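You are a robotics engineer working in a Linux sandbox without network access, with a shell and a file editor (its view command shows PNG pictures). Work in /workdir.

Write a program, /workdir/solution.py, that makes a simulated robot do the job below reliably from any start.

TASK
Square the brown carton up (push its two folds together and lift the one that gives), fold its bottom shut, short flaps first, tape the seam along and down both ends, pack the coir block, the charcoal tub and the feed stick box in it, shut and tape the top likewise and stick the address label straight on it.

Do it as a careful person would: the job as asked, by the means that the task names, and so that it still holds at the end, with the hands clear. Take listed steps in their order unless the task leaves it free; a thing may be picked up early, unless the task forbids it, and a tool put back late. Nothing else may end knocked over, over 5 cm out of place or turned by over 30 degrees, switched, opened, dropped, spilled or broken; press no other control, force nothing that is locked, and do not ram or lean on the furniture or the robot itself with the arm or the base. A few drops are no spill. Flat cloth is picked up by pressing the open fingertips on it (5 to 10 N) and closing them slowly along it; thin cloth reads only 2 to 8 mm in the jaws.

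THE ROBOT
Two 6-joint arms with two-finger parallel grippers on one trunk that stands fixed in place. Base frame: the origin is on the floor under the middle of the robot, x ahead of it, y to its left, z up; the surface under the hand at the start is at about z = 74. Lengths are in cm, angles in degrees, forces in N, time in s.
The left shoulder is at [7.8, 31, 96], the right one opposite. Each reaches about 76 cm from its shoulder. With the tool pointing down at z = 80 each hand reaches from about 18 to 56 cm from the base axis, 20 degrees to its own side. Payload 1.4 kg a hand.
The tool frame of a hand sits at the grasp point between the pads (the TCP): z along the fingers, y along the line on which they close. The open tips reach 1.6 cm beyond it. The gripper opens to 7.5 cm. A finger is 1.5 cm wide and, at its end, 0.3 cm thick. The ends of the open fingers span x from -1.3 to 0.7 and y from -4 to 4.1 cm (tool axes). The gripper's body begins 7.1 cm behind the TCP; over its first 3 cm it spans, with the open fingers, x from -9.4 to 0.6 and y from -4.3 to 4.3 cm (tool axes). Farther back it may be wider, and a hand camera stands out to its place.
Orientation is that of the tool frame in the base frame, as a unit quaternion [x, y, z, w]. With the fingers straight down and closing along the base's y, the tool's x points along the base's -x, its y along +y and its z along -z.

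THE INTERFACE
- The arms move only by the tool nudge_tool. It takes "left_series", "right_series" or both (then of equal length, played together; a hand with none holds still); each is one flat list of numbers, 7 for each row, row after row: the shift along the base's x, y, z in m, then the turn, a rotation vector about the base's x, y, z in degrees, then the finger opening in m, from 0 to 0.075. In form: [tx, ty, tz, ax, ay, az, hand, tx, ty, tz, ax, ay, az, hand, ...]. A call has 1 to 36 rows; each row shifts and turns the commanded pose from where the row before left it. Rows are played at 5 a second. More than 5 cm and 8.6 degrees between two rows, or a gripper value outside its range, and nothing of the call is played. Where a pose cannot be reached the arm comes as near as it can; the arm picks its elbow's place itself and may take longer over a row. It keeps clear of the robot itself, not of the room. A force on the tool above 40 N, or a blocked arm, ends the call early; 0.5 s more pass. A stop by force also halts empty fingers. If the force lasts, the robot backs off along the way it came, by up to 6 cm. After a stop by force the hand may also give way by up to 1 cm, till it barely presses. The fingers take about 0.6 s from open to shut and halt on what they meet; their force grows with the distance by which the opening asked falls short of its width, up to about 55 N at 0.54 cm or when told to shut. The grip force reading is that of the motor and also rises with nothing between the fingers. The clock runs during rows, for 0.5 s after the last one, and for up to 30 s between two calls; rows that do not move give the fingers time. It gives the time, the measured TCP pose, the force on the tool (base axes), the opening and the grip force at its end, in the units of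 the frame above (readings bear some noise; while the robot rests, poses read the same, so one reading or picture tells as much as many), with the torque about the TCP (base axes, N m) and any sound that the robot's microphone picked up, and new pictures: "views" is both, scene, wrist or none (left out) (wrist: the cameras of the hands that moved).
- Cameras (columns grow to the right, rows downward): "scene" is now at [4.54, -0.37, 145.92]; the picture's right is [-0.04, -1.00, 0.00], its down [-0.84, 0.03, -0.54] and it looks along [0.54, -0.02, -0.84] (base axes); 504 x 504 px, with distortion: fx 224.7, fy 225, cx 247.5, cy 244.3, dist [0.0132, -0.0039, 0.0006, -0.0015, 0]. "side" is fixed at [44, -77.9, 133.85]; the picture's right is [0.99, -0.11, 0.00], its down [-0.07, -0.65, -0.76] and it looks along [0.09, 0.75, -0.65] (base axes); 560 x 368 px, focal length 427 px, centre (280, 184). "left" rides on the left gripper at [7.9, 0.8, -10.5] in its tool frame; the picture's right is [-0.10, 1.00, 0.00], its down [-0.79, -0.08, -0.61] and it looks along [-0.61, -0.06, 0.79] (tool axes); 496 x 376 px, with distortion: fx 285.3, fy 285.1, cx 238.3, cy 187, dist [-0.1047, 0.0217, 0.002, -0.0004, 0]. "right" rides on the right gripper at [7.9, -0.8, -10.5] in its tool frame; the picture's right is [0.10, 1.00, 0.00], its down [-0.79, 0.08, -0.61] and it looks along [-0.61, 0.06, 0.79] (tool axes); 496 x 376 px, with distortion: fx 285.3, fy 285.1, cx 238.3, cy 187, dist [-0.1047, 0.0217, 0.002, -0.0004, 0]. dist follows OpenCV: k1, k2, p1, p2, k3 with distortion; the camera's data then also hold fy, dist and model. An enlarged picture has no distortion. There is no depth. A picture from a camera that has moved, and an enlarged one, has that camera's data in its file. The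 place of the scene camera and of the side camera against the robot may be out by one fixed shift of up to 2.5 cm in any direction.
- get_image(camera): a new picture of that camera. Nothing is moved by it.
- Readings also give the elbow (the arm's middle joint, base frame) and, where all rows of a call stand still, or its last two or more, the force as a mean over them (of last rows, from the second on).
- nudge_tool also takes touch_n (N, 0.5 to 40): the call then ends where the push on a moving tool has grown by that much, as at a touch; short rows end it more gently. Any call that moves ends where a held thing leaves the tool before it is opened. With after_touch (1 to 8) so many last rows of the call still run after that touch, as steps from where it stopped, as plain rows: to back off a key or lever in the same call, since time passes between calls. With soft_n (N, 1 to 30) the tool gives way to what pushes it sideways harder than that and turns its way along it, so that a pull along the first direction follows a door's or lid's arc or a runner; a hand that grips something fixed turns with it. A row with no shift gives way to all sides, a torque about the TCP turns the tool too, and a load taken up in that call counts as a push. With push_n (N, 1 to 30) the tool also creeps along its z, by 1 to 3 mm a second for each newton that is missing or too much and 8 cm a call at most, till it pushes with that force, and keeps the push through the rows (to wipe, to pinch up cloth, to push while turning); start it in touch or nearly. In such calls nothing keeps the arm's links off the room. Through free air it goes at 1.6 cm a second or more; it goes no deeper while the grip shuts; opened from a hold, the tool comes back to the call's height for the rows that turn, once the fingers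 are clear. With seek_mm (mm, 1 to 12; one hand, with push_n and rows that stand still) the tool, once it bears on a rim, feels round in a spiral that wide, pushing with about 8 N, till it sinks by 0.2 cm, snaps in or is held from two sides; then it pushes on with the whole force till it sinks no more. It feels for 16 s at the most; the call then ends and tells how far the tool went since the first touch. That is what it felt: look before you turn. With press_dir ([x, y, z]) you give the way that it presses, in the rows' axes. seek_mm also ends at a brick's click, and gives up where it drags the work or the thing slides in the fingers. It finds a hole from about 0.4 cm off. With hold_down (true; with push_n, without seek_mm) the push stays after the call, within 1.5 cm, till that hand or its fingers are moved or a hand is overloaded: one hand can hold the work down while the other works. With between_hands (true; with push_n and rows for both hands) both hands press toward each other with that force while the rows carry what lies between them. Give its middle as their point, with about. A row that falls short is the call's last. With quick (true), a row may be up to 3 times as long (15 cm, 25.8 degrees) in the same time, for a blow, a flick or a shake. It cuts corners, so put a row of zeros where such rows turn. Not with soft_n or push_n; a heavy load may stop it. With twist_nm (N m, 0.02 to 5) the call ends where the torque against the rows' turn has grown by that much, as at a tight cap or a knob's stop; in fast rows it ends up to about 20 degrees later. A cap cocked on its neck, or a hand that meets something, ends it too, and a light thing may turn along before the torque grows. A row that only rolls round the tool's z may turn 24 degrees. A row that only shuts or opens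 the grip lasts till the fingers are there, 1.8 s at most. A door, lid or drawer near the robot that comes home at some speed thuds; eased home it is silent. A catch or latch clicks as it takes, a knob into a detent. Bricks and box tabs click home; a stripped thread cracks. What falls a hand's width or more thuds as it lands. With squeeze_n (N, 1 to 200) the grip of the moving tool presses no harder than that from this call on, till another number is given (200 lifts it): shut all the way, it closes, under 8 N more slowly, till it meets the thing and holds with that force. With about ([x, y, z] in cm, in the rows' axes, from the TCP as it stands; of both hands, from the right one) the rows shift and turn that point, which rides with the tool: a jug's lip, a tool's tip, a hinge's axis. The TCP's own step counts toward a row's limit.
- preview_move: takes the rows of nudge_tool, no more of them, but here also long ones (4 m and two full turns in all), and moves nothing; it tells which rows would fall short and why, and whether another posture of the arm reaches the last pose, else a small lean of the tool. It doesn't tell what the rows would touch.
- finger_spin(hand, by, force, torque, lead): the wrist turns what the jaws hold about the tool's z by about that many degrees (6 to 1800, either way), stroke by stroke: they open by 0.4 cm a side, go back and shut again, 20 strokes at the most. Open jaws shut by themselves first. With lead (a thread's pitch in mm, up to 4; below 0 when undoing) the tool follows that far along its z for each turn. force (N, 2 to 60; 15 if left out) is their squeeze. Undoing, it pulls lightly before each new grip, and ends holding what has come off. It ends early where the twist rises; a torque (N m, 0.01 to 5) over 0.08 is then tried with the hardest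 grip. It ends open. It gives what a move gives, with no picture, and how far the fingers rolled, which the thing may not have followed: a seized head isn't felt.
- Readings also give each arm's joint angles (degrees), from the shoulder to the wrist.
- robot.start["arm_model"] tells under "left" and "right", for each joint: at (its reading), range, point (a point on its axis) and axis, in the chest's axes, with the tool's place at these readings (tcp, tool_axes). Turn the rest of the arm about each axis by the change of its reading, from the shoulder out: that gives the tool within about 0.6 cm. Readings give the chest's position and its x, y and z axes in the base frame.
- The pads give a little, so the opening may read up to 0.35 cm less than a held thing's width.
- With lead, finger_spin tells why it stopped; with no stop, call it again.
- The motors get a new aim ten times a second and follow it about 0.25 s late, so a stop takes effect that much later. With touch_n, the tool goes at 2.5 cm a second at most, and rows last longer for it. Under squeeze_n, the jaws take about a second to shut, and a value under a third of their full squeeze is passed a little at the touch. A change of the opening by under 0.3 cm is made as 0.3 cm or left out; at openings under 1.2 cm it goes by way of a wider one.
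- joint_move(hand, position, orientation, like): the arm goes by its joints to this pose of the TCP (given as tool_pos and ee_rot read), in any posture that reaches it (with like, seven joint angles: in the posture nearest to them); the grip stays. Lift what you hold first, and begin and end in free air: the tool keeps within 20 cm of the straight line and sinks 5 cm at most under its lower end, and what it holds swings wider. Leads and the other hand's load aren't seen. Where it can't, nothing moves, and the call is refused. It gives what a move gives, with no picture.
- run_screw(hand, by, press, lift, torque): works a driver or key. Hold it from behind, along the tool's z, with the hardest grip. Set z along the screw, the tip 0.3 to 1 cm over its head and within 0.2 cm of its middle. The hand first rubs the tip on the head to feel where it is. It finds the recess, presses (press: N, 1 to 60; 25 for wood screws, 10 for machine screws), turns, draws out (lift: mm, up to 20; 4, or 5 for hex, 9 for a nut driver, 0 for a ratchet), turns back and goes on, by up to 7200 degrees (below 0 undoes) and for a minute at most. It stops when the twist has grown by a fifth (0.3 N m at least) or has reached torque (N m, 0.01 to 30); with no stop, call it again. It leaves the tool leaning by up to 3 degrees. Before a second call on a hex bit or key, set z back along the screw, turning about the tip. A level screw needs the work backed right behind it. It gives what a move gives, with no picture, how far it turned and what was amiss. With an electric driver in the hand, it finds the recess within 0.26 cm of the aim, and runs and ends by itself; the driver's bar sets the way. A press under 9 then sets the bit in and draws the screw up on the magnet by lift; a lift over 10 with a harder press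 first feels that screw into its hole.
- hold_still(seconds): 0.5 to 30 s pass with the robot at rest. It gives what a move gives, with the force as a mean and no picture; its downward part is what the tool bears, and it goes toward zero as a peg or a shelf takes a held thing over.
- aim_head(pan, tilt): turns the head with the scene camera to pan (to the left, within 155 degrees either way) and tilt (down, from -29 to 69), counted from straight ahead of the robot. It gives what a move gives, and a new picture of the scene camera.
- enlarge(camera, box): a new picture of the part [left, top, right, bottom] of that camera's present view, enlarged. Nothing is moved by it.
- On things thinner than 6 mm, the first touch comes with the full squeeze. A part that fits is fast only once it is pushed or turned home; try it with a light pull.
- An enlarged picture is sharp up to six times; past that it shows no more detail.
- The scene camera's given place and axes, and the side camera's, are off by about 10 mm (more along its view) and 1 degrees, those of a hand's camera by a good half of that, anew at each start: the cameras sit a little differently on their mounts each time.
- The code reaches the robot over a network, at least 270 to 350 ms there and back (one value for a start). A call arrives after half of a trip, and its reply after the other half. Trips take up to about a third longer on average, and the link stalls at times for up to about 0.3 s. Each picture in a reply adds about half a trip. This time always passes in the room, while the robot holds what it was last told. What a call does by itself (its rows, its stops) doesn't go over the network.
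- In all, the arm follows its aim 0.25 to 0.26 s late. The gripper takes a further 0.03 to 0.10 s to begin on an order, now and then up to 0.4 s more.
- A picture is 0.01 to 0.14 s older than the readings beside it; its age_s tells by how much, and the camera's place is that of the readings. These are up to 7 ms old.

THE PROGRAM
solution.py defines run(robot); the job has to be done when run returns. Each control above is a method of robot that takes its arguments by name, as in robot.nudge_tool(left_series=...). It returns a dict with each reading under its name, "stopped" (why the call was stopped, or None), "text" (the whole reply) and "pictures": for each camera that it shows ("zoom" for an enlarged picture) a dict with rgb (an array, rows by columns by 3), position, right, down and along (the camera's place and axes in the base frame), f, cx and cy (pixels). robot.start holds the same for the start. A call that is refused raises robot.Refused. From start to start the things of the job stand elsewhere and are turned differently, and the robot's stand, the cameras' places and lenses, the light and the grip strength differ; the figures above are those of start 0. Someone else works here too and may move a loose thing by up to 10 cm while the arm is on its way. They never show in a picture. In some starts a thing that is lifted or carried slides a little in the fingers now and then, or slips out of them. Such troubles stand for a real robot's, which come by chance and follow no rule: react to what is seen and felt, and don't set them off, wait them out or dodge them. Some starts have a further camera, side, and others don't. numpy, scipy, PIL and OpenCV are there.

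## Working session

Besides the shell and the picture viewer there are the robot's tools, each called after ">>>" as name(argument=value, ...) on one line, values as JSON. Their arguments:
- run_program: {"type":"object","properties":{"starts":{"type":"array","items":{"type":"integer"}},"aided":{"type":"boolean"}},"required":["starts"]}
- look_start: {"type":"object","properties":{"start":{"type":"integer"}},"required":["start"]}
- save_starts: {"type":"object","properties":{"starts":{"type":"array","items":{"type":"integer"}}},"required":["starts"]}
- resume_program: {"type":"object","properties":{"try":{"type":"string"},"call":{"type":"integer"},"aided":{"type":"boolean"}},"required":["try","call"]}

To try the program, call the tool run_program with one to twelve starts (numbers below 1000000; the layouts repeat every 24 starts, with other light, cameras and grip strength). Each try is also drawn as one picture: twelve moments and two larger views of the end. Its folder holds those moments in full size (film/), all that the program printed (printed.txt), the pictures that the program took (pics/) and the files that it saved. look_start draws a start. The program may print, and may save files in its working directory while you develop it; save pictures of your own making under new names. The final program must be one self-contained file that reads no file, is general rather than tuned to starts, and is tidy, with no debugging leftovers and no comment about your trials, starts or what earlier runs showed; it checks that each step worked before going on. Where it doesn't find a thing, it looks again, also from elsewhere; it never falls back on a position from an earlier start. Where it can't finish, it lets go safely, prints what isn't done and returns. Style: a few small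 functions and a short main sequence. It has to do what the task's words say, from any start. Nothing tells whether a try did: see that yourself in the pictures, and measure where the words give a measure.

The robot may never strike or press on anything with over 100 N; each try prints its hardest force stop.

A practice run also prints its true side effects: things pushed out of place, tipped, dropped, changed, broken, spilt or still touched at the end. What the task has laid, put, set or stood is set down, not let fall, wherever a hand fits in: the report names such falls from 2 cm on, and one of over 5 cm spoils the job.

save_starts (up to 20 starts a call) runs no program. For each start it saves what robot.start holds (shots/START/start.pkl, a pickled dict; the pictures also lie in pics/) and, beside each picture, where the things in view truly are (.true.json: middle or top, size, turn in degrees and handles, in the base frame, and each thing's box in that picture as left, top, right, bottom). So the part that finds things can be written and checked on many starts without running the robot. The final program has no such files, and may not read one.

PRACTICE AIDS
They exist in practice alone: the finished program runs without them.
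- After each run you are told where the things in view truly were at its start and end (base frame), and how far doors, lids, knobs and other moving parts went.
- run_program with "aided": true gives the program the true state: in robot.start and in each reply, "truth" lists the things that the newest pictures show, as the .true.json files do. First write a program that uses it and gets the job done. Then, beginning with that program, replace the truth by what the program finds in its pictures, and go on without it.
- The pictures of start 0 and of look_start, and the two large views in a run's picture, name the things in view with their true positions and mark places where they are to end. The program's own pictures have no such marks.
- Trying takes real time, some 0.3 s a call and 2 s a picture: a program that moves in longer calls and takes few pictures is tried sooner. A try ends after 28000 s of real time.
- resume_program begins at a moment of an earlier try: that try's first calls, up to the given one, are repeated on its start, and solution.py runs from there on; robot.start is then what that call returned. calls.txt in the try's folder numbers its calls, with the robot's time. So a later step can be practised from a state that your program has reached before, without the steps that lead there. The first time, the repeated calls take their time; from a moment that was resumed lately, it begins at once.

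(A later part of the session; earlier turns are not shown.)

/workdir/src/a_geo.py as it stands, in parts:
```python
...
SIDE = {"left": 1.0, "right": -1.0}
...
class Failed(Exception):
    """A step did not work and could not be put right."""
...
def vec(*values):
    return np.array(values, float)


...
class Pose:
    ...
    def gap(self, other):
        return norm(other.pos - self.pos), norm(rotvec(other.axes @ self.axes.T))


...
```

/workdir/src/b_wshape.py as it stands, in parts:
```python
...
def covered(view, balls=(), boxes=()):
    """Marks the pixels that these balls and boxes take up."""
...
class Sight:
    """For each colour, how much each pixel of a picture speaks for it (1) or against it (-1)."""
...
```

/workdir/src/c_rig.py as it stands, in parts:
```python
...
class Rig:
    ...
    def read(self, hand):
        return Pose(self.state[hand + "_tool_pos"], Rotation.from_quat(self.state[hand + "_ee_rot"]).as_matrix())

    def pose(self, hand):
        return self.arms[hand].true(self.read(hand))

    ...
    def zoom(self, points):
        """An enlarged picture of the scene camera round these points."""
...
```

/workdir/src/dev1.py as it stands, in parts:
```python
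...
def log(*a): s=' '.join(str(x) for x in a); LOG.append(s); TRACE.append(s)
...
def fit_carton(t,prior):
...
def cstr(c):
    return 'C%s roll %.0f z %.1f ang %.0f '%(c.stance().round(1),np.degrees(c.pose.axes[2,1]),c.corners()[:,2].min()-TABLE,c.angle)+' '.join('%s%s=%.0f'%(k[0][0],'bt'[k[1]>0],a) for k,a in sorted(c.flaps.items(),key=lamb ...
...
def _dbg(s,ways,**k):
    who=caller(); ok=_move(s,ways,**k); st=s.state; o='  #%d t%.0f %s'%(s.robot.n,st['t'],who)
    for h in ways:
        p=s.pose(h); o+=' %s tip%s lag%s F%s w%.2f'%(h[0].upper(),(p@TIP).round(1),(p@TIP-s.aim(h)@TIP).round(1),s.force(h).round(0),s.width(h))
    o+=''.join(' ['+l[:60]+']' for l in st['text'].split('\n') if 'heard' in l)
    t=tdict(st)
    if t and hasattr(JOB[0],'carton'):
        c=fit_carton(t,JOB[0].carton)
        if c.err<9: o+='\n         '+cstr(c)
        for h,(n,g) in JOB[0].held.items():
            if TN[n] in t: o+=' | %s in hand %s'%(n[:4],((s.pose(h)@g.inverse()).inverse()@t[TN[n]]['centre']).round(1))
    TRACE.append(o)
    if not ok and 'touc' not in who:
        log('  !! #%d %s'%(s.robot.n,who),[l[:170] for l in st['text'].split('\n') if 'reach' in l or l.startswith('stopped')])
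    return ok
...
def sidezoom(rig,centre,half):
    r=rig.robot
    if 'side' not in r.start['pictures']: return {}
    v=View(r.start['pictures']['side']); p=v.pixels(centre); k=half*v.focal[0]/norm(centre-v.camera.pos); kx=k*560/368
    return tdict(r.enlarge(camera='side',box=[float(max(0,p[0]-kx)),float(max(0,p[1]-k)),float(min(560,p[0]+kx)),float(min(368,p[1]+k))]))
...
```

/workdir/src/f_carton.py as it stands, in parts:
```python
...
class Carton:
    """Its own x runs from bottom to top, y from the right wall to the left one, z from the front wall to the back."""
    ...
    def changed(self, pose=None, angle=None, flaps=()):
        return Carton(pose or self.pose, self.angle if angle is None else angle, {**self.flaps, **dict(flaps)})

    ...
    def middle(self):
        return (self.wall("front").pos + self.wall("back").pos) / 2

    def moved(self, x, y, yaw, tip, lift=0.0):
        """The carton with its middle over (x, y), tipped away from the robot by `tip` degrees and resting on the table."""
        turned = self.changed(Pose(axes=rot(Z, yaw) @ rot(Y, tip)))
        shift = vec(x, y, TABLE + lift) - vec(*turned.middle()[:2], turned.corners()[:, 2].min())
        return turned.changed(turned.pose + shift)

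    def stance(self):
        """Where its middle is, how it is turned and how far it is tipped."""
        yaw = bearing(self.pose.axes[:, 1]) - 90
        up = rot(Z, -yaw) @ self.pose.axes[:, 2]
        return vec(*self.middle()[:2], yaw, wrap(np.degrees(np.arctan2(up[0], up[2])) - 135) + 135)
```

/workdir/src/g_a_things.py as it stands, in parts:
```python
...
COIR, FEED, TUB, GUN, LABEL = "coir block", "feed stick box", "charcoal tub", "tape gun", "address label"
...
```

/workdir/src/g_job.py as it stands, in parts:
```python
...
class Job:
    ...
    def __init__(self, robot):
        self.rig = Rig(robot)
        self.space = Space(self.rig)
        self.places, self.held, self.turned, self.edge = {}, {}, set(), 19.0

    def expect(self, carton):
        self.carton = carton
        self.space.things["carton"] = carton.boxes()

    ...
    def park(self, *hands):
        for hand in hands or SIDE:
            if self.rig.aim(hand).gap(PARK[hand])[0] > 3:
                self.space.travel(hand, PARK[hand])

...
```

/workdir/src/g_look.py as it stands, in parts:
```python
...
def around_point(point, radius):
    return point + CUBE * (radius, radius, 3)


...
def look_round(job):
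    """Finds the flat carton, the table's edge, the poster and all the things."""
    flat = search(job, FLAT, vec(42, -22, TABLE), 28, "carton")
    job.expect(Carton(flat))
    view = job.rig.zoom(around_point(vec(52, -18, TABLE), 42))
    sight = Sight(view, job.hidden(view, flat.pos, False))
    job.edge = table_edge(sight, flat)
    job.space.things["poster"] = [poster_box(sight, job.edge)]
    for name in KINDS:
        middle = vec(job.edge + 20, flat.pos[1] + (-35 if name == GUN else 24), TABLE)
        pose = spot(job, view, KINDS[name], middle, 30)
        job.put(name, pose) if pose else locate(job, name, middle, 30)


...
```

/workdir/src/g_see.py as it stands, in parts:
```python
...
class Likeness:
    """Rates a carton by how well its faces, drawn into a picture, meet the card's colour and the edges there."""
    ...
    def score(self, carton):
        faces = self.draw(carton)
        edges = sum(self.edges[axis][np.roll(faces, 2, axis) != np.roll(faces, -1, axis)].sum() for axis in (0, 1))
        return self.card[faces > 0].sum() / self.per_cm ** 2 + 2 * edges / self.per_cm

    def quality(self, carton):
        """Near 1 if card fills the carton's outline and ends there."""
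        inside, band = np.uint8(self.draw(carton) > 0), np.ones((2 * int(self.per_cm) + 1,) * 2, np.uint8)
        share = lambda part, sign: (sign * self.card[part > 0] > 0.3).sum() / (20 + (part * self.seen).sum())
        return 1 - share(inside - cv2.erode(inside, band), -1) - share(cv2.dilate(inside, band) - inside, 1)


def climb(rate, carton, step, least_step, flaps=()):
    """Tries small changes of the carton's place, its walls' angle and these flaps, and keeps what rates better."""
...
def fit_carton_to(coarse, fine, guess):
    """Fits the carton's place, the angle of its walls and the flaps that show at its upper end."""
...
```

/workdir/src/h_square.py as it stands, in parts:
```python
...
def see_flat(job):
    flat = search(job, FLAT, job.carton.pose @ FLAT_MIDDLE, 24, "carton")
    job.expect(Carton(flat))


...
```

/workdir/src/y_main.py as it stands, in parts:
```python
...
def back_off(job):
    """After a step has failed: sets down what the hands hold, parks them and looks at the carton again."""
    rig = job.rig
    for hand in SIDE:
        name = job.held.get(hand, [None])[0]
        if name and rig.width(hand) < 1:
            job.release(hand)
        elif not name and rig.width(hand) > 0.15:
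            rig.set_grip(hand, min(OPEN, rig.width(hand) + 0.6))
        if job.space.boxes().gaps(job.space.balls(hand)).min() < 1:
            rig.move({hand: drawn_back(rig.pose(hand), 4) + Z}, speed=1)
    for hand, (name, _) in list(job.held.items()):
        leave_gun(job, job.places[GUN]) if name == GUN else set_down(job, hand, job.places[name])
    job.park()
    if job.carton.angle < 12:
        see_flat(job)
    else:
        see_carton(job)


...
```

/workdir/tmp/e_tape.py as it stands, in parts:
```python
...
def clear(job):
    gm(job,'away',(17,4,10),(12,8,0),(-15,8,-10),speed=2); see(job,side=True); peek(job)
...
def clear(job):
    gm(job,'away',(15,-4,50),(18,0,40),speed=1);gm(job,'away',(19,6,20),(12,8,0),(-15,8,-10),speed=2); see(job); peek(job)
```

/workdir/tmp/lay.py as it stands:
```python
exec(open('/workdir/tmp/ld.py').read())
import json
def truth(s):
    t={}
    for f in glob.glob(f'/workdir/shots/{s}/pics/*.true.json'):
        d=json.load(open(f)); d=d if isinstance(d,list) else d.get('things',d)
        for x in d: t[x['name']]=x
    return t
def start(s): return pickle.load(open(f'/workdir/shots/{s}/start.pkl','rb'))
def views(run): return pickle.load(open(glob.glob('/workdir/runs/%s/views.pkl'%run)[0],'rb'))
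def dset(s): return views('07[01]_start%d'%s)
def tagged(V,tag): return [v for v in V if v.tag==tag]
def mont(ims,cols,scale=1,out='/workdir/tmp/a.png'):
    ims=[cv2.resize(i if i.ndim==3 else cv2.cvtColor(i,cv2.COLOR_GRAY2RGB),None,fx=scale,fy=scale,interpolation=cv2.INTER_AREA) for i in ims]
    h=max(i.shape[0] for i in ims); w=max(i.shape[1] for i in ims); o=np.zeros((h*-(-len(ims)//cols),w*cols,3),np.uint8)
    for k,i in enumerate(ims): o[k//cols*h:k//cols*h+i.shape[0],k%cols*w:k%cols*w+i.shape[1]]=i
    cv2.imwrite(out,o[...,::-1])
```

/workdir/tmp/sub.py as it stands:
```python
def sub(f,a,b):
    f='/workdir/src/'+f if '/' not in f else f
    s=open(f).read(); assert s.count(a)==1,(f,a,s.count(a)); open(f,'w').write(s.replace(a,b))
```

```bash
cd /workdir; cat tmp/cfit.py; cat tmp/ld.py tmp/sub.py; cat runs/072_start0/log.txt | tail -70
```

```text
exec(open('/workdir/tmp/lay.py').read())
def overlay(v,L,c):
    f=cv2.resize(L.draw(c),v.rgb.shape[1::-1],interpolation=cv2.INTER_NEAREST); im=v.rgb.copy(); im[:-1,:-1][(f[1:,:-1]!=f[:-1,:-1])|(f[:-1,1:]!=f[:-1,:-1])]=(255,0,0)
    im[cv2.resize(L.seen.astype(np.uint8),v.rgb.shape[1::-1])==0]//=3; return im
def diff(c,t):
    fl=[k for k in c.flaps if abs(c.flaps[k]-t.flaps[k])>3.5]
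    return '%s ang %+.0f '%((c.stance()-t.stance()).round(1),c.angle-t.angle)+' '.join('%s%s %.0f/%.0f'%(k[0][0],'bt'[k[1]>0],c.flaps[k],t.flaps[k]) for k in fl)
if __name__=='sol' and len(sys.argv)>1:
  ims=[]
  for r in sys.argv[1:]:
    job=pickle.load(open(glob.glob('runs/%s/ck_0.pkl'%r)[0],'rb'))[2]
    for v in views(r):
        if hasattr(v,'true') and v.true.err<.4 and max(norm(v.hands[h].pos-PARK[h].pos) for h in SIDE)<6:
            t0=time.time(); s=Sight(v,covered(v,v.balls)); C,F=Likeness(s,job.edge,3),Likeness(s,job.edge,1.5)
            c=fit_carton_to(C,F,v.prior); print(r[4:],v.tag[:2],diff(c,v.true),'| prior',(v.prior.stance()-v.true.stance())[:3].round(1),'q %.2f t %.1f'%(F.quality(c),time.time()-t0)); ims.append(overlay(v,F,c))
  mont(ims[:12],4,.8)
import glob,sys,types,pickle
__name__='sol'
exec(''.join(open(f).read() for f in sorted(glob.glob('/workdir/src/[a-y]_*.py'))+['/workdir/src/dev1.py']))
m=types.ModuleType('sol'); m.__dict__.update(globals()); sys.modules['sol']=m
def ck(run,name): return pickle.load(open(glob.glob('/workdir/runs/%s*/ck_%s.pkl'%(run,name))[0],'rb'))[2]
def sub(f,a,b):
    f='/workdir/src/'+f if '/' not in f else f
    s=open(f).read(); assert s.count(a)==1,(f,a,s.count(a)); open(f,'w').write(s.replace(a,b))
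    look_round:1089  coir b P(48.8,5.8,74.0;7) err [0.1 2.2] 0
    look_round:1089  feed s P(51.2,18.5,74.0;82) err [0.4 2.6] -0
    look_round:1089  charco P(69.1,0.0,74.0;-25) err [0.7 2. ] -0
    look_round:1089  tape g P(46.4,-47.8,74.0;4) err [-0.5  1.2] -1
    look_round:1089  addres P(63.5,14.4,81.5;5) err [0.6 2.4] -2
    look_round:1089  coir b P(48.5,3.5,74.0;7) err [-0.1 -0.1] 0
    look_round:1089  feed s P(51.0,16.5,74.0;87) err [0.2 0.6] 4
    look_round:1089  charco P(68.9,-1.7,74.0;15) err [0.5 0.3] 0
    look_round:1089  tape g P(46.7,-48.6,74.0;3) err [-0.2  0.4] -2
    look_round:1089  addres P(63.0,12.2,81.5;9) err [0.1 0.2] 2
-- 0 find the things done, call 42, t 131, real 130
   > move the tape gun 0 1 room 1.8 0s
    confirm:1051  tape g P(47.4,-48.8,74.0;6) err [0.5 0.2] 1
    locate:1039  tape g P(38.0,-63.1,74.0;33) err [-0.4  0.3] -2
-- 1 lay the tape gun ready done, call 53, t 159, real 159
   > open the carton P(45.3,-13.6,74.0;-3) room 1.6 0s
   > square the carton 36 0.15 room 1.6 0s
   > square the carton 0 room 2.6 0s
    flat seen by right P(45.9,-13.6,74.0;-6) true P(45.3,-13.7,74.0;-3) head P(45.3,-13.6,74.0;-3)
  !! #57 ease_open:1244 touc. ["stopped in row 7 (right hand): the force on the tool changed by as much as was asked; the commanded pose now lies on the row's line, as far along as the tool got"]
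    flat seen by left P(45.0,-13.7,74.0;-3) true P(45.3,-13.7,74.0;-3) head P(45.3,-13.6,74.0;-3)
  !! #61 ease_open:1244 touc. ["stopped in row 7 (left hand): the force on the tool changed by as much as was asked; the commanded pose now lies on the row's line, as far along as the tool got"]
    saw C[ 45.  -19.9  -2.6   0.3] roll 0 z -0.0 ang 30  
   > square the carton 0.3 room 1.6 0s
   > square the carton 15 room 4.7 0s
    saw C[ 45.4 -19.5  -2.2  -0. ] roll -0 z 0.0 ang 87  
-- 2 square the carton up done, call 83, t 256, real 250
   > make room for the carton 42.5 -23 30 room 9.2 0s
   > stand the carton up left -4 -60 -1 room 1.2 0s
    saw C[ 41.8 -23.   28.7  90. ] roll -0 z -0.1 ang 84 bb=-4 
-- 3 stand it bottom up done, call 94, t 291, real 287
   > fold a flap right 50 2 -10 -1 room 1.4 0s
    saw C[ 41.9 -23.4  28.3  89.9] roll 0 z -0.1 ang 84 bb=-4 lb=25 
   > fold a flap right 50 4 10 1 room 1.4 0s
    saw C[ 42.  -23.3  29.1  89.9] roll 0 z -0.1 ang 83 bb=-4 lb=25 rb=22 
   > push a flap in (array([ 0.6, -0.5, -0.7]), array([-0.8, -0.2, -0.6])) room 1.5 0s
   > push a flap in (array([ 0.2,  0.6, -0.8]), array([-0.8,  0.5,  0.2])) room 0.8 1s
    saw C[ 42.5 -23.4  30.3  90.1] roll 0 z -0.1 ang 87 bb=-4 lb=59 rb=54 
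   > overbend a short flap left -16 25 1 2 room 2.0 0s
    saw C[ 42.9 -23.7  30.3  90. ] roll 0 z -0.1 ang 87 bb=-4 lb=90 rb=54 
   > overbend a short flap right 24 25 -1 0 room 1.3 1s
    saw C[ 43.5 -24.1  28.9  90.2] roll -0 z -0.1 ang 87 bb=-4 lb=90 rb=90 
-- 4 fold the bottom's short flaps done, call 138, t 419, real 429
   > fold a flap left 74 9.5 80 1 room 1.8 0s
    saw C[ 43.3 -24.3  28.4  90. ] roll -0 z -0.1 ang 88 bb=-4 fb=36 lb=90 rb=84 
   > fold a flap left 74 9.5 -90 -1 room 1.3 1s
    saw C[ 43.4 -24.5  28.6  90.1] roll 0 z -0.1 ang 89 bb=37 fb=35 lb=90 rb=87 
   > push a flap in (array([-0.1, -0.9, -0.3]), array([ 0.2,  0.3, -0.9])) room 1.5 1s
   > push a flap in (array([ 0.4,  0.8, -0.5]), array([-0.6, -0.2, -0.8])) room 1.8 0s
    saw C[ 43.  -24.7  28.9  90.2] roll -0 z -0.2 ang 89 bb=53 fb=45 lb=87 rb=87 ft=2 
-- 5 fold the bottom's long flaps done, call 167, t 514, real 533
    locate:1039  tape g P(38.0,-62.9,74.0;34) err [-0.4  0.5] -1
Traceback (most recent call last):
  File "solution.py", line 2141, in run
    if _ONCE: globals()[step.__name__](job,*args)
              ~~~~~~~~~~~~~~~~~~~~~~~~^^^^^^^^^^^
  File "solution.py", line 1734, in tape_seam
    take_gun(job, TAPING_GRIP)
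    ~~~~~~~~^^^^^^^^^^^^^^^^^^
  File "solution.py", line 1578, in take_gun
    confirm(job, "right", GUN)
    ~~~~~~~^^^^^^^^^^^^^^^^^^^
  File "solution.py", line 1049, in confirm
    raise Failed("the %s was not under the hand" % name)
sol.Failed: the tape gun was not under the hand
```

```bash
cd /workdir; cat >> src/g_see.py <<'EOF'


def carton_likenesses(job, radius):
    view = job.rig.zoom(around_point(job.carton.middle(), radius))
    balls = np.vstack([job.space.balls(hand, job.rig.pose(hand)) for hand in SIDE])
    sight = Sight(view, covered(view, balls, [box for name in (COIR, GUN) for box in job.space.things.get(name, [])]))
    return Likeness(sight, job.edge, 3), Likeness(sight, job.edge, 1.5)


def other_guesses(job, coarse):
    """The likeliest states of a carton that is not as expected: moved, or not changed as it was meant to be."""
    states = [job.carton, job.seen]
    if job.carton.stance()[3] < 45:
        states += [job.carton.changed(angle=angle) for angle in (2, 20, 40, 62, 86)]
    stances = lambda state: [(x, y, yaw, 90 * round(tip / 90)) for x, y, yaw, tip in state.stance() + [
        (*shift, 0) for shift in product(range(-12, 13, 4), range(-12, 13, 4), (-15, 0, 15))]]
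    return [climb(coarse.score, max((state.moved(*stance) for stance in stances(state)), key=coarse.score), 2, 0.4)
            for state in states]


def see_carton(job, park=True):
    """Finds how the carton stands now."""
    if park:
        job.park()
    coarse, fine = carton_likenesses(job, 21)
    carton = fit_carton_to(coarse, fine, job.carton)
    if fine.quality(carton) < 0.8:
        job.carton = max(other_guesses(job, coarse := carton_likenesses(job, 34)[0]), key=coarse.score)
        coarse, fine = carton_likenesses(job, 21)
        carton = fit_carton_to(coarse, fine, job.carton)
    if fine.quality(carton) < 0.65:
        raise Failed("the carton is not to be made out")
    job.seen = carton
    job.expect(carton)


def confirm_carton(job):
    """Checks, with the hands already near, that the carton is still where it was."""
    coarse = carton_likenesses(job, 24)[0]
    carton = climb(coarse.score, job.carton, 3, 0.3)
    if carton.pose.gap(job.carton.pose)[0] > 1.2 and coarse.score(carton) > coarse.score(job.carton) + 25:
        raise Failed("the carton was not under the hands")
EOF
cat > tmp/e.py <<'EOF'
def true_carton(job,v):
    t=dict(v.truth)
    if t and len([n for n in t if n.startswith('brown carton')])<7: t.update(sidezoom(job.rig,job.carton.middle(),20))
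    v.true=fit_carton(t,job.carton); return v.true
def cdiff(c,t):
    if t.err>1: return 'no truth'
    fl=[k for k in c.flaps if abs(c.flaps[k]-t.flaps[k])>4.5]
    return 'err %s ang %+.0f '%((c.stance()-t.stance()).round(1),c.angle-t.angle)+' '.join('%s%s %.0f/%.0f'%(k[0][0],'bt'[k[1]>0],c.flaps[k],t.flaps[k]) for k in fl)
_cl=carton_likenesses; _LK=[]
def carton_likenesses(job,radius):
    _LK.append(_cl(job,radius)); return _LK[-1]
_see=see_carton
def see_carton(job,park=True):
    _LK.clear()
    try: _see(job,park)
    finally:
        if _LK:
            f=_LK[-1][1]; f.view.fit=job.carton
            log('    saw',cstr(job.carton),'q%.2f'%f.quality(job.carton),'SEARCHED'*(len(_LK)>1),cdiff(job.carton,true_carton(job,f.view)))
_cc=confirm_carton
def confirm_carton(job):
    try: _cc(job)
    finally:
        c=_LK[-1][0]; k=climb(c.score,job.carton,3,.3); g=c.score(k)-c.score(job.carton); c.view.true=fit_carton(c.view.truth,job.carton)
        if g>10: log('    confirm gain %.0f off %.1f q%.2f'%(g,k.pose.gap(job.carton.pose)[0],c.quality(job.carton)),cdiff(job.carton,c.view.true))
EOF
python - <<'EOF'
exec(open('/workdir/tmp/sub.py').read())
sub('g_see.py','''        job.carton = max(other_guesses(job, coarse := carton_likenesses(job, 34)[0]), key=coarse.score)
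''','''        wide = carton_likenesses(job, 34)[0]
        job.carton = max(other_guesses(job, wide), key=wide.score)
''')
sub('g_job.py','''        self.places, self.held, self.turned, self.edge = {}, {}, set(), 19.0
''','''        self.places, self.held, self.turned, self.edge = {}, {}, set(), 19.0
        self.carton = self.seen = None
''')
sub('g_look.py','''    job.expect(Carton(flat))
    view = job.rig.zoom(around_point(vec(52''','''    job.seen = Carton(flat)
    job.expect(job.seen)
    view = job.rig.zoom(around_point(vec(52''')
sub('dev1.py',"if t and hasattr(JOB[0],'carton'):","if t and getattr(JOB[0],'carton',None):")
EOF
./m 0-15 +once && python tmp/dry.py 0
```

```text
 0 step 15 ok troubles 0 real 18
```

```bash
cd /workdir; python - <<'EOF'
exec(open('/workdir/tmp/sub.py').read())
sub('y_main.py','''    if job.carton.angle < 12:
        see_flat(job)
    else:
        see_carton(job)
''','''    if job.carton and job.seen.angle < 12 and job.carton.angle < 12:
        see_flat(job)
    elif job.carton:
        see_carton(job)
''')
EOF
./m 0-15 && python tmp/dry.py 1
```

```text
 1 step 15 ok troubles 0 real 15
```

>>> run_program(starts=[0,1,2,3,4,5,6,7], aided=true)

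```text
start 0: the program ran to its end; ended at 1322 s after 404 calls; force stops 1, the hardest at 46 N; side effects: none; picture: runs/073_start0/film.png
truly, at the start (base frame, cm): coir block middle [48.6, 3.6, 75.8], turned 7.0 degrees; brown carton inside top [40.8, -13.5, 81.8], turned -93.0 degrees; charcoal tub middle [68.4, -2.0, 76.8], turned -6.0 degrees; feed stick box middle [50.8, 15.9, 75.5], turned -97.0 degrees; address label middle [62.9, 12.0, 81.5], turned -83.0 degrees; brown carton back bottom flap middle [35.5, -28.2, 75.1], turned to 0.0 degrees (shut 90.0, open 0.0); brown carton front bottom flap middle [36.3, -13.2, 74.2], turned to 0.0 degrees (shut 90.0, open 0.0); brown carton right bottom flap middle [35.7, -31.7, 74.4], turned to -0.0 degrees (shut 90.0, open 0.0); brown carton left bottom flap middle [36.9, -9.7, 74.8], turned to 0.0 degrees (shut 90.0, open 0.0); brown carton back wall middle [44.4, -28.7, 75.1], turned to 178.0 degrees (shut 90.0, open 0.0); brown carton right wall middle [44.1, -32.2, 74.4], turned to 2.0 degrees (shut 90.0, open 0.0); brown carton left wall middle [45.4, -10.2, 74.8], turned to 2.0 degrees (shut 90.0, open 0.0); brown carton back top flap middle [53.2, -29.2, 75.1], turned to 0.0 degrees (shut 90.0, open 0.0); brown carton front top flap middle [54.1, -14.2, 74.2], turned to 0.0 degrees (shut 90.0, open 0.0); brown carton left top flap middle [53.9, -10.7, 74.8], turned to 0.0 degrees (shut 90.0, open 0.0); green tape gun middle [46.9, -49.0, 76.9], turned 5.0 degrees
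truly, at the end (base frame, cm): brown carton middle [47.1, -19.4, 79.2], turned -60.0 degrees; coir block middle [44.7, -21.3, 76.5], turned -63.0 degrees; brown carton inside top [40.5, -23.3, 74.8], turned -60.0 degrees; charcoal tub middle [51.0, -7.8, 76.8], turned -69.0 degrees; feed stick box middle [41.9, -29.7, 76.2], turned -62.0 degrees; address label middle [62.9, 12.0, 81.5], turned -83.0 degrees; green tape gun middle [39.6, -63.3, 76.9], turned 40.0 degrees; brown carton back top flap middle [34.2, -27.6, 88.1], turned to -0.2 degrees (shut 90.0, open 0.0); brown carton right top flap middle [46.8, -34.0, 87.6], turned to -14.5 degrees (shut 90.0, open 0.0); brown carton back wall middle [34.2, -27.6, 79.2], turned to 92.3 degrees (shut 90.0, open 0.0); brown carton right wall middle [46.3, -33.2, 79.2], turned to 87.7 degrees (shut 90.0, open 0.0); brown carton back bottom flap middle [37.5, -25.7, 74.2], turned to 90.2 degrees (shut 90.0, open 0.0); brown carton right bottom flap middle [44.3, -29.9, 74.6], turned to 89.9 degrees (shut 90.0, open 0.0)
truly, parts that move: brown carton back bottom flap turns from 90 (shut) to 0 (open) degrees: 0 at the start, -18.8 to 90.4 on the way, 90.2 at the end; brown carton front bottom flap turns from 90 (shut) to 0 (open) degrees: 0 at the start, -3.1 to 90.3 on the way, 90.2 at the end; brown carton right bottom flap turns from 90 (shut) to 0 (open) degrees: -0 at the start, -1.6 to 157.6 on the way, 89.9 at the end; brown carton left bottom flap turns from 90 (shut) to 0 (open) degrees: 0 at the start, 0 to 155.7 on the way, 89.9 at the end; brown carton back wall turns from 90 (shut) to 0 (open) degrees: 178 at the start, 45 to 178 on the way, 92.3 at the end; brown carton right wall turns from 90 (shut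) to 0 (open) degrees: 2 at the start, 2 to 135 on the way, 87.7 at the end; brown carton left wall turns from 90 (shut) to 0 (open) degrees: 2 at the start, 2 to 135 on the way, 87.7 at the end; brown carton back top flap turns from 90 (shut) to 0 (open) degrees: 0 at the start, -1.3 to 7.6 on the way, -0.2 at the end
step 10 FAILED Failed('the charcoal tub was not under the hand') troubles 6 real 1465

start 1: the program ran to its end; ended at 388 s after 130 calls; force stops 0; side effects: none; picture: runs/073_start1/film.png
truly, at the start (base frame, cm): brown carton middle [43.0, -14.5, 74.2], turned -90.0 degrees; coir block middle [34.0, 3.0, 75.8], turned -2.0 degrees; brown carton inside top [38.5, -14.5, 81.8], turned -90.0 degrees; charcoal tub middle [35.0, 15.2, 76.8], turned -20.0 degrees; feed stick box middle [45.6, 13.3, 75.5], turned 180.0 degrees; address label middle [54.5, 7.0, 81.5], turned -90.0 degrees; brown carton back bottom flap middle [34.1, -29.5, 75.1], turned to 0.0 degrees (shut 90.0, open 0.0); brown carton back wall middle [43.0, -29.5, 75.1], turned to 178.0 degrees (shut 90.0, open 0.0); brown carton right bottom flap middle [34.5, -33.0, 74.4], turned to -0.0 degrees (shut 90.0, open 0.0); brown carton front bottom flap middle [34.1, -14.5, 74.2], turned to 0.0 degrees (shut 90.0, open 0.0); brown carton right wall middle [43.0, -33.0, 74.4], turned to 2.0 degrees (shut 90.0, open 0.0); brown carton left bottom flap middle [34.5, -11.0, 74.8], turned to 0.0 degrees (shut 90.0, open 0.0); brown carton left wall middle [43.0, -11.0, 74.8], turned to 2.0 degrees (shut 90.0, open 0.0); brown carton back top flap middle [51.9, -29.5, 75.1], turned to 0.0 degrees (shut 90.0, open 0.0); brown carton right top flap middle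 [51.5, -33.0, 74.4], turned to -0.0 degrees (shut 90.0, open 0.0); brown carton front top flap middle [51.9, -14.5, 74.2], turned to 0.0 degrees (shut 90.0, open 0.0)
truly, at the end (base frame, cm): coir block middle [34.0, 3.0, 75.8], turned -2.0 degrees; charcoal tub middle [35.0, 15.2, 76.8], turned -20.0 degrees; feed stick box middle [45.6, 13.3, 75.5], turned 180.0 degrees; address label middle [54.5, 7.0, 81.5], turned -90.0 degrees; green tape gun middle [38.2, -63.0, 76.9], turned 36.0 degrees
truly, parts that move: brown carton back bottom flap turns from 90 (shut) to 0 (open) degrees: 0 at the start, -1.6 to 13.8 on the way, -0.5 at the end; brown carton back wall turns from 90 (shut) to 0 (open) degrees: 178 at the start, 45 to 178 on the way, 94.8 at the end; brown carton right bottom flap turns from 90 (shut) to 0 (open) degrees: -0 at the start, -2.5 to -0 on the way, -1.5 at the end; brown carton front bottom flap turns from 90 (shut) to 0 (open) degrees: 0 at the start, -0.1 to 2.9 on the way, 1.3 at the end; brown carton right wall turns from 90 (shut) to 0 (open) degrees: 2 at the start, 2 to 135 on the way, 85.2 at the end; brown carton left bottom flap turns from 90 (shut) to 0 (open) degrees: 0 at the start, 0 to 0 on the way, -0 at the end; brown carton left wall turns from 90 (shut) to 0 (open) degrees: 2 at the start, 2 to 135 on the way, 85.2 at the end; brown carton back top flap turns from 90 (shut) to 0 (open) degrees: 0 at the start, 0 to 0.4 on the way, 0.4 at the end
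step 3 FAILED Failed('the carton is not to be made out') troubles 3 real 397

start 2: the program ran to its end; ended at 510 s after 169 calls; force stops 0; side effects: none; picture: runs/073_start2/film.png
truly, at the start (base frame, cm): brown carton middle [37.1, -8.8, 74.2], turned -92.0 degrees; coir block middle [41.0, 13.5, 75.8], turned -56.0 degrees; brown carton inside top [32.6, -8.7, 81.8], turned -92.0 degrees; charcoal tub middle [29.3, 18.8, 76.8], turned 56.0 degrees; feed stick box middle [41.8, 24.5, 75.5], turned 168.0 degrees; address label middle [57.8, 14.6, 81.5], turned -83.0 degrees; brown carton front bottom flap middle [28.2, -8.5, 74.2], turned to 0.0 degrees (shut 90.0, open 0.0); brown carton left bottom flap middle [28.8, -5.0, 74.8], turned to 0.0 degrees (shut 90.0, open 0.0); brown carton left wall middle [37.2, -5.3, 74.8], turned to 2.0 degrees (shut 90.0, open 0.0); brown carton back bottom flap middle [27.6, -23.4, 75.1], turned to 0.0 degrees (shut 90.0, open 0.0); brown carton back wall middle [36.5, -23.8, 75.1], turned to 178.0 degrees (shut 90.0, open 0.0); brown carton left top flap middle [45.7, -5.7, 74.8], turned to 0.0 degrees (shut 90.0, open 0.0); brown carton front top flap middle [46.0, -9.2, 74.2], turned to 0.0 degrees (shut 90.0, open 0.0); brown carton back top flap middle [45.3, -24.2, 75.1], turned to 0.0 degrees (shut 90.0, open 0.0); label feeder middle [60.4, 14.9, 77.7], turned -83.0 degrees; green tape gun middle [46.0, -42.6, 76.9], turned 12.0 degrees
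truly, at the end (base frame, cm): brown carton middle [39.4, -23.2, 89.7], turned -49.0 degrees; coir block middle [41.0, 13.5, 75.8], turned -56.0 degrees; brown carton inside top [42.9, -20.2, 82.1], turned -49.0 degrees; charcoal tub middle [29.3, 18.8, 76.8], turned 56.0 degrees; feed stick box middle [41.8, 24.5, 75.5], turned 168.0 degrees; address label middle [57.8, 14.6, 81.5], turned -83.0 degrees; green tape gun middle [38.2, -62.7, 76.9], turned 35.0 degrees; brown carton front top flap middle [32.7, -29.0, 89.5], turned to 0.1 degrees (shut 90.0, open 0.0); brown carton right top flap middle [40.6, -37.3, 81.8], turned to 0.0 degrees (shut 90.0, open 0.0); brown carton back top flap middle [33.3, -29.2, 74.2], turned to 1.2 degrees (shut 90.0, open 0.0); brown carton right wall middle [47.0, -31.7, 82.0], turned to 88.0 degrees (shut 90.0, open 0.0); brown carton left top flap middle [26.0, -20.5, 81.8], turned to 1.2 degrees (shut 90.0, open 0.0)
truly, parts that move: brown carton front bottom flap turns from 90 (shut) to 0 (open) degrees: 0 at the start, -4.6 to 23.8 on the way, 4.2 at the end; brown carton left bottom flap turns from 90 (shut) to 0 (open) degrees: 0 at the start, 0 to 152.8 on the way, 80.3 at the end; brown carton left wall turns from 90 (shut) to 0 (open) degrees: 2 at the start, 2 to 135 on the way, 88 at the end; brown carton back bottom flap turns from 90 (shut) to 0 (open) degrees: 0 at the start, -18.2 to 0 on the way, -3 at the end; brown carton back wall turns from 90 (shut) to 0 (open) degrees: 178 at the start, 45 to 178 on the way, 92 at the end; brown carton left top flap turns from 90 (shut) to 0 (open) degrees: 0 at the start, 0 to 2.6 on the way, 1.2 at the end; brown carton front top flap turns from 90 (shut) to 0 (open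) degrees: 0 at the start, 0 to 1.4 on the way, 0.1 at the end; brown carton back top flap turns from 90 (shut) to 0 (open) degrees: 0 at the start, 0 to 7.2 on the way, 1.2 at the end
step 5 FAILED Failed('the carton is not to be made out') troubles 1 real 538

start 3: the program ran to its end; ended at 978 s after 300 calls; force stops 0; side effects: coir block was let fall 3 cm into its place; picture: runs/073_start3/film.png
truly, at the start (base frame, cm): coir block middle [38.6, 15.2, 75.8], turned -4.0 degrees; brown carton inside top [41.8, -4.9, 81.8], turned -87.0 degrees; charcoal tub middle [47.3, 23.6, 76.8], turned 163.0 degrees; feed stick box middle [48.1, 13.1, 75.5], turned 86.0 degrees; address label middle [57.6, 18.4, 81.5], turned -99.0 degrees; brown carton front bottom flap middle [37.4, -5.2, 74.2], turned to 0.0 degrees (shut 90.0, open 0.0); brown carton left bottom flap middle [37.6, -1.6, 74.8], turned to 0.0 degrees (shut 90.0, open 0.0); brown carton back bottom flap middle [38.3, -20.1, 75.1], turned to 0.0 degrees (shut 90.0, open 0.0); brown carton left wall middle [46.1, -1.1, 74.8], turned to 2.0 degrees (shut 90.0, open 0.0); brown carton back wall middle [47.2, -19.6, 75.1], turned to 178.0 degrees (shut 90.0, open 0.0); brown carton left top flap middle [54.5, -0.6, 74.8], turned to 0.0 degrees (shut 90.0, open 0.0); brown carton front top flap middle [55.2, -4.1, 74.2], turned to 0.0 degrees (shut 90.0, open 0.0); brown carton back top flap middle [56.1, -19.1, 75.1], turned to 0.0 degrees (shut 90.0, open 0.0); green tape gun middle [52.3, -37.1, 76.9], turned 1.0 degrees; label feeder middle [60.2, 18.0, 77.7], turned -99.0 degrees
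truly, at the end (base frame, cm): brown carton middle [49.4, -16.3, 79.2], turned -56.0 degrees; coir block middle [38.6, 13.5, 76.6], turned -108.0 degrees; brown carton inside top [43.0, -20.6, 74.8], turned -56.0 degrees; charcoal tub middle [47.3, 23.6, 76.8], turned 163.0 degrees; feed stick box middle [51.8, 12.4, 75.5], turned 96.0 degrees; address label middle [57.6, 18.4, 81.5], turned -99.0 degrees; green tape gun middle [38.8, -63.1, 76.9], turned 35.0 degrees; brown carton back top flap middle [36.7, -24.9, 88.1], turned to 0.3 degrees (shut 90.0, open 0.0); brown carton back wall middle [36.7, -24.9, 79.2], turned to 90.2 degrees (shut 90.0, open 0.0); brown carton right top flap middle [49.2, -29.9, 87.7], turned to 0.1 degrees (shut 90.0, open 0.0); brown carton right wall middle [49.2, -29.9, 79.2], turned to 89.8 degrees (shut 90.0, open 0.0)
truly, parts that move: brown carton front bottom flap turns from 90 (shut) to 0 (open) degrees: 0 at the start, -8.1 to 90.3 on the way, 90.2 at the end; brown carton left bottom flap turns from 90 (shut) to 0 (open) degrees: 0 at the start, 0 to 152.3 on the way, 89.9 at the end; brown carton back bottom flap turns from 90 (shut) to 0 (open) degrees: 0 at the start, -17.9 to 90.3 on the way, 90.2 at the end; brown carton left wall turns from 90 (shut) to 0 (open) degrees: 2 at the start, 2 to 135 on the way, 89.8 at the end; brown carton back wall turns from 90 (shut) to 0 (open) degrees: 178 at the start, 45 to 178 on the way, 90.2 at the end; brown carton left top flap turns from 90 (shut) to 0 (open) degrees: 0 at the start, -1.5 to 0.8 on the way, -1.5 at the end; brown carton front top flap turns from 90 (shut) to 0 (open) degrees: 0 at the start, -0.1 to 1.6 on the way, 0.1 at the end; brown carton back top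 flap turns from 90 (shut) to 0 (open) degrees: 0 at the start, -0.5 to 1.6 on the way, 0.3 at the end
step 9 FAILED Failed('the feed stick box was not under the hand') troubles 3 real 1057

start 4: the program ran to its end; ended at 1109 s after 321 calls; force stops 0; side effects: none; picture: runs/073_start4/film.png
truly, at the start (base frame, cm): brown carton middle [45.5, -17.8, 74.2], turned -92.0 degrees; coir block middle [42.1, -0.2, 75.8], turned -4.0 degrees; brown carton inside top [41.0, -17.6, 81.8], turned -92.0 degrees; charcoal tub middle [29.0, 8.7, 76.8], turned -108.0 degrees; feed stick box middle [37.6, 9.6, 75.5], turned 100.0 degrees; address label middle [55.8, 4.0, 81.5], turned -116.0 degrees; brown carton left bottom flap middle [37.1, -14.0, 74.8], turned to 0.0 degrees (shut 90.0, open 0.0); brown carton front bottom flap middle [36.6, -17.5, 74.2], turned to 0.0 degrees (shut 90.0, open 0.0); brown carton back bottom flap middle [36.1, -32.5, 75.1], turned to 0.0 degrees (shut 90.0, open 0.0); brown carton left wall middle [45.6, -14.3, 74.8], turned to 2.0 degrees (shut 90.0, open 0.0); label feeder middle [58.1, 2.9, 77.7], turned -116.0 degrees; brown carton back wall middle [45.0, -32.8, 75.1], turned to 178.0 degrees (shut 90.0, open 0.0); brown carton left top flap middle [54.0, -14.5, 74.8], turned to 0.0 degrees (shut 90.0, open 0.0); brown carton front top flap middle [54.3, -18.0, 74.2], turned to 0.0 degrees (shut 90.0, open 0.0); brown carton back top flap middle [53.9, -33.0, 75.1], turned to 0.0 degrees (shut 90.0, open 0.0)
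truly, at the end (base frame, cm): brown carton middle [49.2, -21.4, 79.2], turned -60.0 degrees; coir block middle [46.9, -24.1, 76.5], turned -65.0 degrees; brown carton inside top [42.6, -25.2, 74.8], turned -60.0 degrees; charcoal tub middle [29.0, 8.7, 76.8], turned -108.0 degrees; feed stick box middle [37.4, -7.2, 75.5], turned 164.0 degrees; address label middle [55.8, 4.0, 81.5], turned -116.0 degrees; green tape gun middle [37.5, -63.5, 76.9], turned 37.0 degrees; brown carton back top flap middle [35.9, -29.1, 88.1], turned to -0.3 degrees (shut 90.0, open 0.0); brown carton right top flap middle [48.3, -35.0, 87.7], turned to -1.4 degrees (shut 90.0, open 0.0); brown carton back wall middle [36.0, -29.1, 79.2], turned to 90.2 degrees (shut 90.0, open 0.0); brown carton right wall middle [48.2, -35.0, 79.2], turned to 89.8 degrees (shut 90.0, open 0.0); brown carton back bottom flap middle [39.3, -27.2, 74.2], turned to 90.2 degrees (shut 90.0, open 0.0); brown carton right bottom flap middle [46.3, -31.6, 74.6], turned to 89.9 degrees (shut 90.0, open 0.0)
truly, parts that move: brown carton left bottom flap turns from 90 (shut) to 0 (open) degrees: 0 at the start, 0 to 153.4 on the way, 89.9 at the end; brown carton front bottom flap turns from 90 (shut) to 0 (open) degrees: 0 at the start, -5.5 to 90.3 on the way, 90.2 at the end; brown carton back bottom flap turns from 90 (shut) to 0 (open) degrees: 0 at the start, -18.3 to 90.3 on the way, 90.2 at the end; brown carton left wall turns from 90 (shut) to 0 (open) degrees: 2 at the start, 2 to 135 on the way, 89.8 at the end; brown carton back wall turns from 90 (shut) to 0 (open) degrees: 178 at the start, 45 to 178 on the way, 90.2 at the end; brown carton left top flap turns from 90 (shut) to 0 (open)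 degrees: 0 at the start, 0 to 0 on the way, 0 at the end; brown carton front top flap turns from 90 (shut) to 0 (open) degrees: 0 at the start, -1.5 to 2.1 on the way, 0.8 at the end; brown carton back top flap turns from 90 (shut) to 0 (open) degrees: 0 at the start, -1 to 1.7 on the way, -0.3 at the end
step 9 FAILED Failed('the feed stick box was not under the hand') troubles 3 real 1196

start 5: the program ran to its end; ended at 1120 s after 342 calls; force stops 0; side effects: none; picture: runs/073_start5/film.png
truly, at the start (base frame, cm): brown carton middle [37.6, -7.4, 74.2], turned -67.0 degrees; coir block middle [28.6, 10.7, 75.8], turned 1.0 degrees; brown carton inside top [33.5, -9.2, 81.8], turned -67.0 degrees; charcoal tub middle [39.5, 10.3, 76.8], turned 107.0 degrees; feed stick box middle [33.9, 21.9, 75.5], turned -14.0 degrees; address label middle [52.9, 14.2, 81.5], turned -91.0 degrees; brown carton left bottom flap middle [28.5, -7.6, 74.8], turned to 0.0 degrees (shut 90.0, open 0.0); brown carton front bottom flap middle [29.5, -10.9, 74.2], turned to 0.0 degrees (shut 90.0, open 0.0); label feeder middle [55.5, 14.2, 77.7], turned -91.0 degrees; brown carton left wall middle [36.2, -4.2, 74.8], turned to 2.0 degrees (shut 90.0, open 0.0); brown carton left top flap middle [44.0, -0.8, 74.8], turned to 0.0 degrees (shut 90.0, open 0.0); brown carton back bottom flap middle [35.4, -24.7, 75.1], turned to 0.0 degrees (shut 90.0, open 0.0); brown carton front top flap middle [45.8, -3.9, 74.2], turned to 0.0 degrees (shut 90.0, open 0.0); brown carton back wall middle [43.6, -21.2, 75.1], turned to 178.0 degrees (shut 90.0, open 0.0); brown carton right bottom flap middle [37.2, -27.8, 74.4], turned to -0.0 degrees (shut 90.0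, open 0.0); brown carton right wall middle [45.0, -24.4, 74.4], turned to 2.0 degrees (shut 90.0, open 0.0)
truly, at the end (base frame, cm): brown carton middle [47.7, -16.8, 79.2], turned -58.0 degrees; coir block middle [44.3, -17.3, 76.4], turned -59.0 degrees; brown carton inside top [41.2, -20.9, 74.8], turned -58.0 degrees; charcoal tub middle [40.5, 11.7, 76.8], turned 108.0 degrees; feed stick box middle [42.3, -26.3, 76.2], turned 124.0 degrees; address label middle [52.9, 14.2, 81.5], turned -91.0 degrees; green tape gun middle [40.1, -62.9, 76.9], turned 34.0 degrees; brown carton back top flap middle [34.8, -25.3, 88.1], turned to -0.3 degrees (shut 90.0, open 0.0); brown carton right top flap middle [47.2, -30.5, 87.7], turned to 0.9 degrees (shut 90.0, open 0.0); brown carton back wall middle [34.8, -25.3, 79.2], turned to 91.3 degrees (shut 90.0, open 0.0); brown carton right wall middle [47.2, -30.5, 79.2], turned to 88.7 degrees (shut 90.0, open 0.0)
truly, parts that move: brown carton left bottom flap turns from 90 (shut) to 0 (open) degrees: 0 at the start, 0 to 156.3 on the way, 89.9 at the end; brown carton front bottom flap turns from 90 (shut) to 0 (open) degrees: 0 at the start, -5.7 to 90.3 on the way, 90.2 at the end; brown carton left wall turns from 90 (shut) to 0 (open) degrees: 2 at the start, 2 to 135 on the way, 88.7 at the end; brown carton left top flap turns from 90 (shut) to 0 (open) degrees: 0 at the start, -1.5 to 0.2 on the way, -1.5 at the end; brown carton back bottom flap turns from 90 (shut) to 0 (open) degrees: 0 at the start, -20.7 to 90.3 on the way, 90.2 at the end; brown carton front top flap turns from 90 (shut) to 0 (open) degrees: 0 at the start, 0 to 1.5 on the way, 0.3 at the end; brown carton back wall turns from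 90 (shut) to 0 (open) degrees: 178 at the start, 45 to 178 on the way, 91.3 at the end; brown carton right bottom flap turns from 90 (shut) to 0 (open) degrees: -0 at the start, -0.5 to 158.6 on the way, 89.9 at the end
step 10 FAILED Failed('the charcoal tub was not under the hand') troubles 3 real 1204

start 6: the program ran to its end; ended at 283 s after 104 calls; force stops 0; side effects: none; picture: runs/073_start6/film.png
truly, at the start (base frame, cm): brown carton middle [43.0, -13.6, 74.2], turned -87.0 degrees; coir block middle [29.7, 1.2, 75.8], turned 12.0 degrees; brown carton inside top [38.5, -13.8, 81.8], turned -87.0 degrees; charcoal tub middle [24.5, 14.3, 76.8], turned 129.0 degrees; feed stick box middle [34.6, 10.5, 75.5], turned 18.0 degrees; address label middle [51.5, 8.1, 81.5], turned -104.0 degrees; brown carton left bottom flap middle [34.4, -10.4, 74.8], turned to 0.0 degrees (shut 90.0, open 0.0); brown carton front bottom flap middle [34.1, -13.9, 74.2], turned to 0.0 degrees (shut 90.0, open 0.0); brown carton left wall middle [42.8, -10.0, 74.8], turned to 2.0 degrees (shut 90.0, open 0.0); brown carton back bottom flap middle [34.8, -28.9, 75.1], turned to 0.0 degrees (shut 90.0, open 0.0); brown carton back wall middle [43.7, -28.5, 75.1], turned to 178.0 degrees (shut 90.0, open 0.0); brown carton right bottom flap middle [35.3, -32.4, 74.4], turned to -0.0 degrees (shut 90.0, open 0.0); brown carton left top flap middle [51.3, -9.7, 74.8], turned to 0.0 degrees (shut 90.0, open 0.0); brown carton front top flap middle [51.9, -13.2, 74.2], turned to 0.0 degrees (shut 90.0, open 0.0); brown carton right wall middle [43.8, -32.1, 74.4], turned to 2.0 degrees (shut 90.0, open 0.0); brown carton back top flap middle [52.5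, -28.1, 75.1], turned to 0.0 degrees (shut 90.0, open 0.0)
truly, at the end (base frame, cm): brown carton middle [43.0, -13.6, 74.2], turned -87.0 degrees; coir block middle [29.7, 1.2, 75.8], turned 12.0 degrees; brown carton inside top [38.5, -13.8, 81.8], turned -87.0 degrees; charcoal tub middle [24.5, 14.3, 76.8], turned 129.0 degrees; feed stick box middle [34.6, 10.5, 75.5], turned 18.0 degrees; address label middle [51.5, 8.1, 81.5], turned -104.0 degrees; green tape gun middle [38.7, -62.6, 76.9], turned 37.0 degrees; brown carton right bottom flap middle [35.3, -32.4, 74.4], turned to -0.0 degrees (shut 90.0, open 0.0); brown carton back bottom flap middle [34.8, -28.9, 75.1], turned to 0.0 degrees (shut 90.0, open 0.0); brown carton right wall middle [43.8, -32.1, 74.4], turned to 2.0 degrees (shut 90.0, open 0.0); brown carton back wall middle [43.7, -28.5, 75.1], turned to 178.0 degrees (shut 90.0, open 0.0)
truly, parts that move: brown carton left bottom flap turns from 90 (shut) to 0 (open) degrees: 0 at the start, 0 to 0 on the way, 0 at the end; brown carton front bottom flap turns from 90 (shut) to 0 (open) degrees: 0 at the start, 0 to 0 on the way, 0 at the end; brown carton left wall turns from 90 (shut) to 0 (open) degrees: 2 at the start, 2 to 2 on the way, 2 at the end; brown carton back bottom flap turns from 90 (shut) to 0 (open) degrees: 0 at the start, 0 to 0 on the way, 0 at the end; brown carton back wall turns from 90 (shut) to 0 (open) degrees: 178 at the start, 178 to 178 on the way, 178 at the end; brown carton right bottom flap turns from 90 (shut) to 0 (open) degrees: -0 at the start, -0 to -0 on the way, -0 at the end; brown carton left top flap turns from 90 (shut) to 0 (open) degrees: 0 at the start, 0 to 0 on the way, 0 at the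 end; brown carton front top flap turns from 90 (shut) to 0 (open) degrees: 0 at the start, 0 to 0 on the way, 0 at the end
step 1 FAILED Failed('the right arm was stopped on its way') troubles 4 real 276

start 7: the program ran to its end; ended at 1318 s after 410 calls; force stops 9, the hardest at 54 N; side effects: swap coir on the floor; swap coir was dropped, not set down; picture: runs/073_start7/film.png
truly, at the start (base frame, cm): brown carton middle [44.2, -25.8, 74.2], turned -53.0 degrees; coir block middle [39.1, -5.4, 75.8], turned 2.0 degrees; brown carton inside top [40.6, -28.5, 81.8], turned -53.0 degrees; charcoal tub middle [40.9, 2.3, 76.8], turned 78.0 degrees; feed stick box middle [50.8, -1.6, 75.5], turned 88.0 degrees; address label middle [62.2, -5.1, 81.5], turned -84.0 degrees; brown carton left bottom flap middle [35.3, -28.1, 74.8], turned to 0.0 degrees (shut 90.0, open 0.0); brown carton front bottom flap middle [37.1, -31.1, 74.2], turned to 0.0 degrees (shut 90.0, open 0.0); brown carton left wall middle [42.1, -23.0, 74.8], turned to 2.0 degrees (shut 90.0, open 0.0); brown carton back bottom flap middle [46.2, -43.1, 75.1], turned to 0.0 degrees (shut 90.0, open 0.0); brown carton left top flap middle [48.8, -17.8, 74.8], turned to 0.0 degrees (shut 90.0, open 0.0); brown carton front top flap middle [51.3, -20.4, 74.2], turned to 0.0 degrees (shut 90.0, open 0.0); brown carton back wall middle [53.2, -37.7, 75.1], turned to 178.0 degrees (shut 90.0, open 0.0); brown carton right bottom flap middle [48.6, -45.6, 74.4], turned to -0.0 degrees (shut 90.0, open 0.0); brown carton back top flap middle [60.3, -32.3, 75.1], turned to 0.0 degrees (shut 90.0, open 0.0); green tape gun middle [50.4, -61.2, 76.9], turned -1.0 degrees
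truly, at the end (base frame, cm): 
truly, parts that move: brown carton left bottom flap turns from 90 (shut) to 0 (open) degrees: 0 at the start, 0 to 156.1 on the way, 89.8 at the end; brown carton front bottom flap turns from 90 (shut) to 0 (open) degrees: 0 at the start, -16.4 to 90.3 on the way, 90.1 at the end; brown carton left wall turns from 90 (shut) to 0 (open) degrees: 2 at the start, 2 to 135 on the way, 89.7 at the end; brown carton back bottom flap turns from 90 (shut) to 0 (open) degrees: 0 at the start, -18.3 to 90.3 on the way, 90.1 at the end; brown carton left top flap turns from 90 (shut) to 0 (open) degrees: 0 at the start, -0.7 to 2.4 on the way, 1.3 at the end; brown carton front top flap turns from 90 (shut) to 0 (open) degrees: 0 at the start, -15.1 to 30.3 on the way, 21.3 at the end; brown carton back wall turns from 90 (shut) to 0 (open) degrees: 178 at the start, 45 to 178 on the way, 90.3 at the end; brown carton right bottom flap turns from 90 (shut) to 0 (open) degrees: -0 at the start, -0.7 to 155 on the way, 89.8 at the end
step 11 FAILED Failed('found no way to push a flap in') troubles 6 real 1475
```

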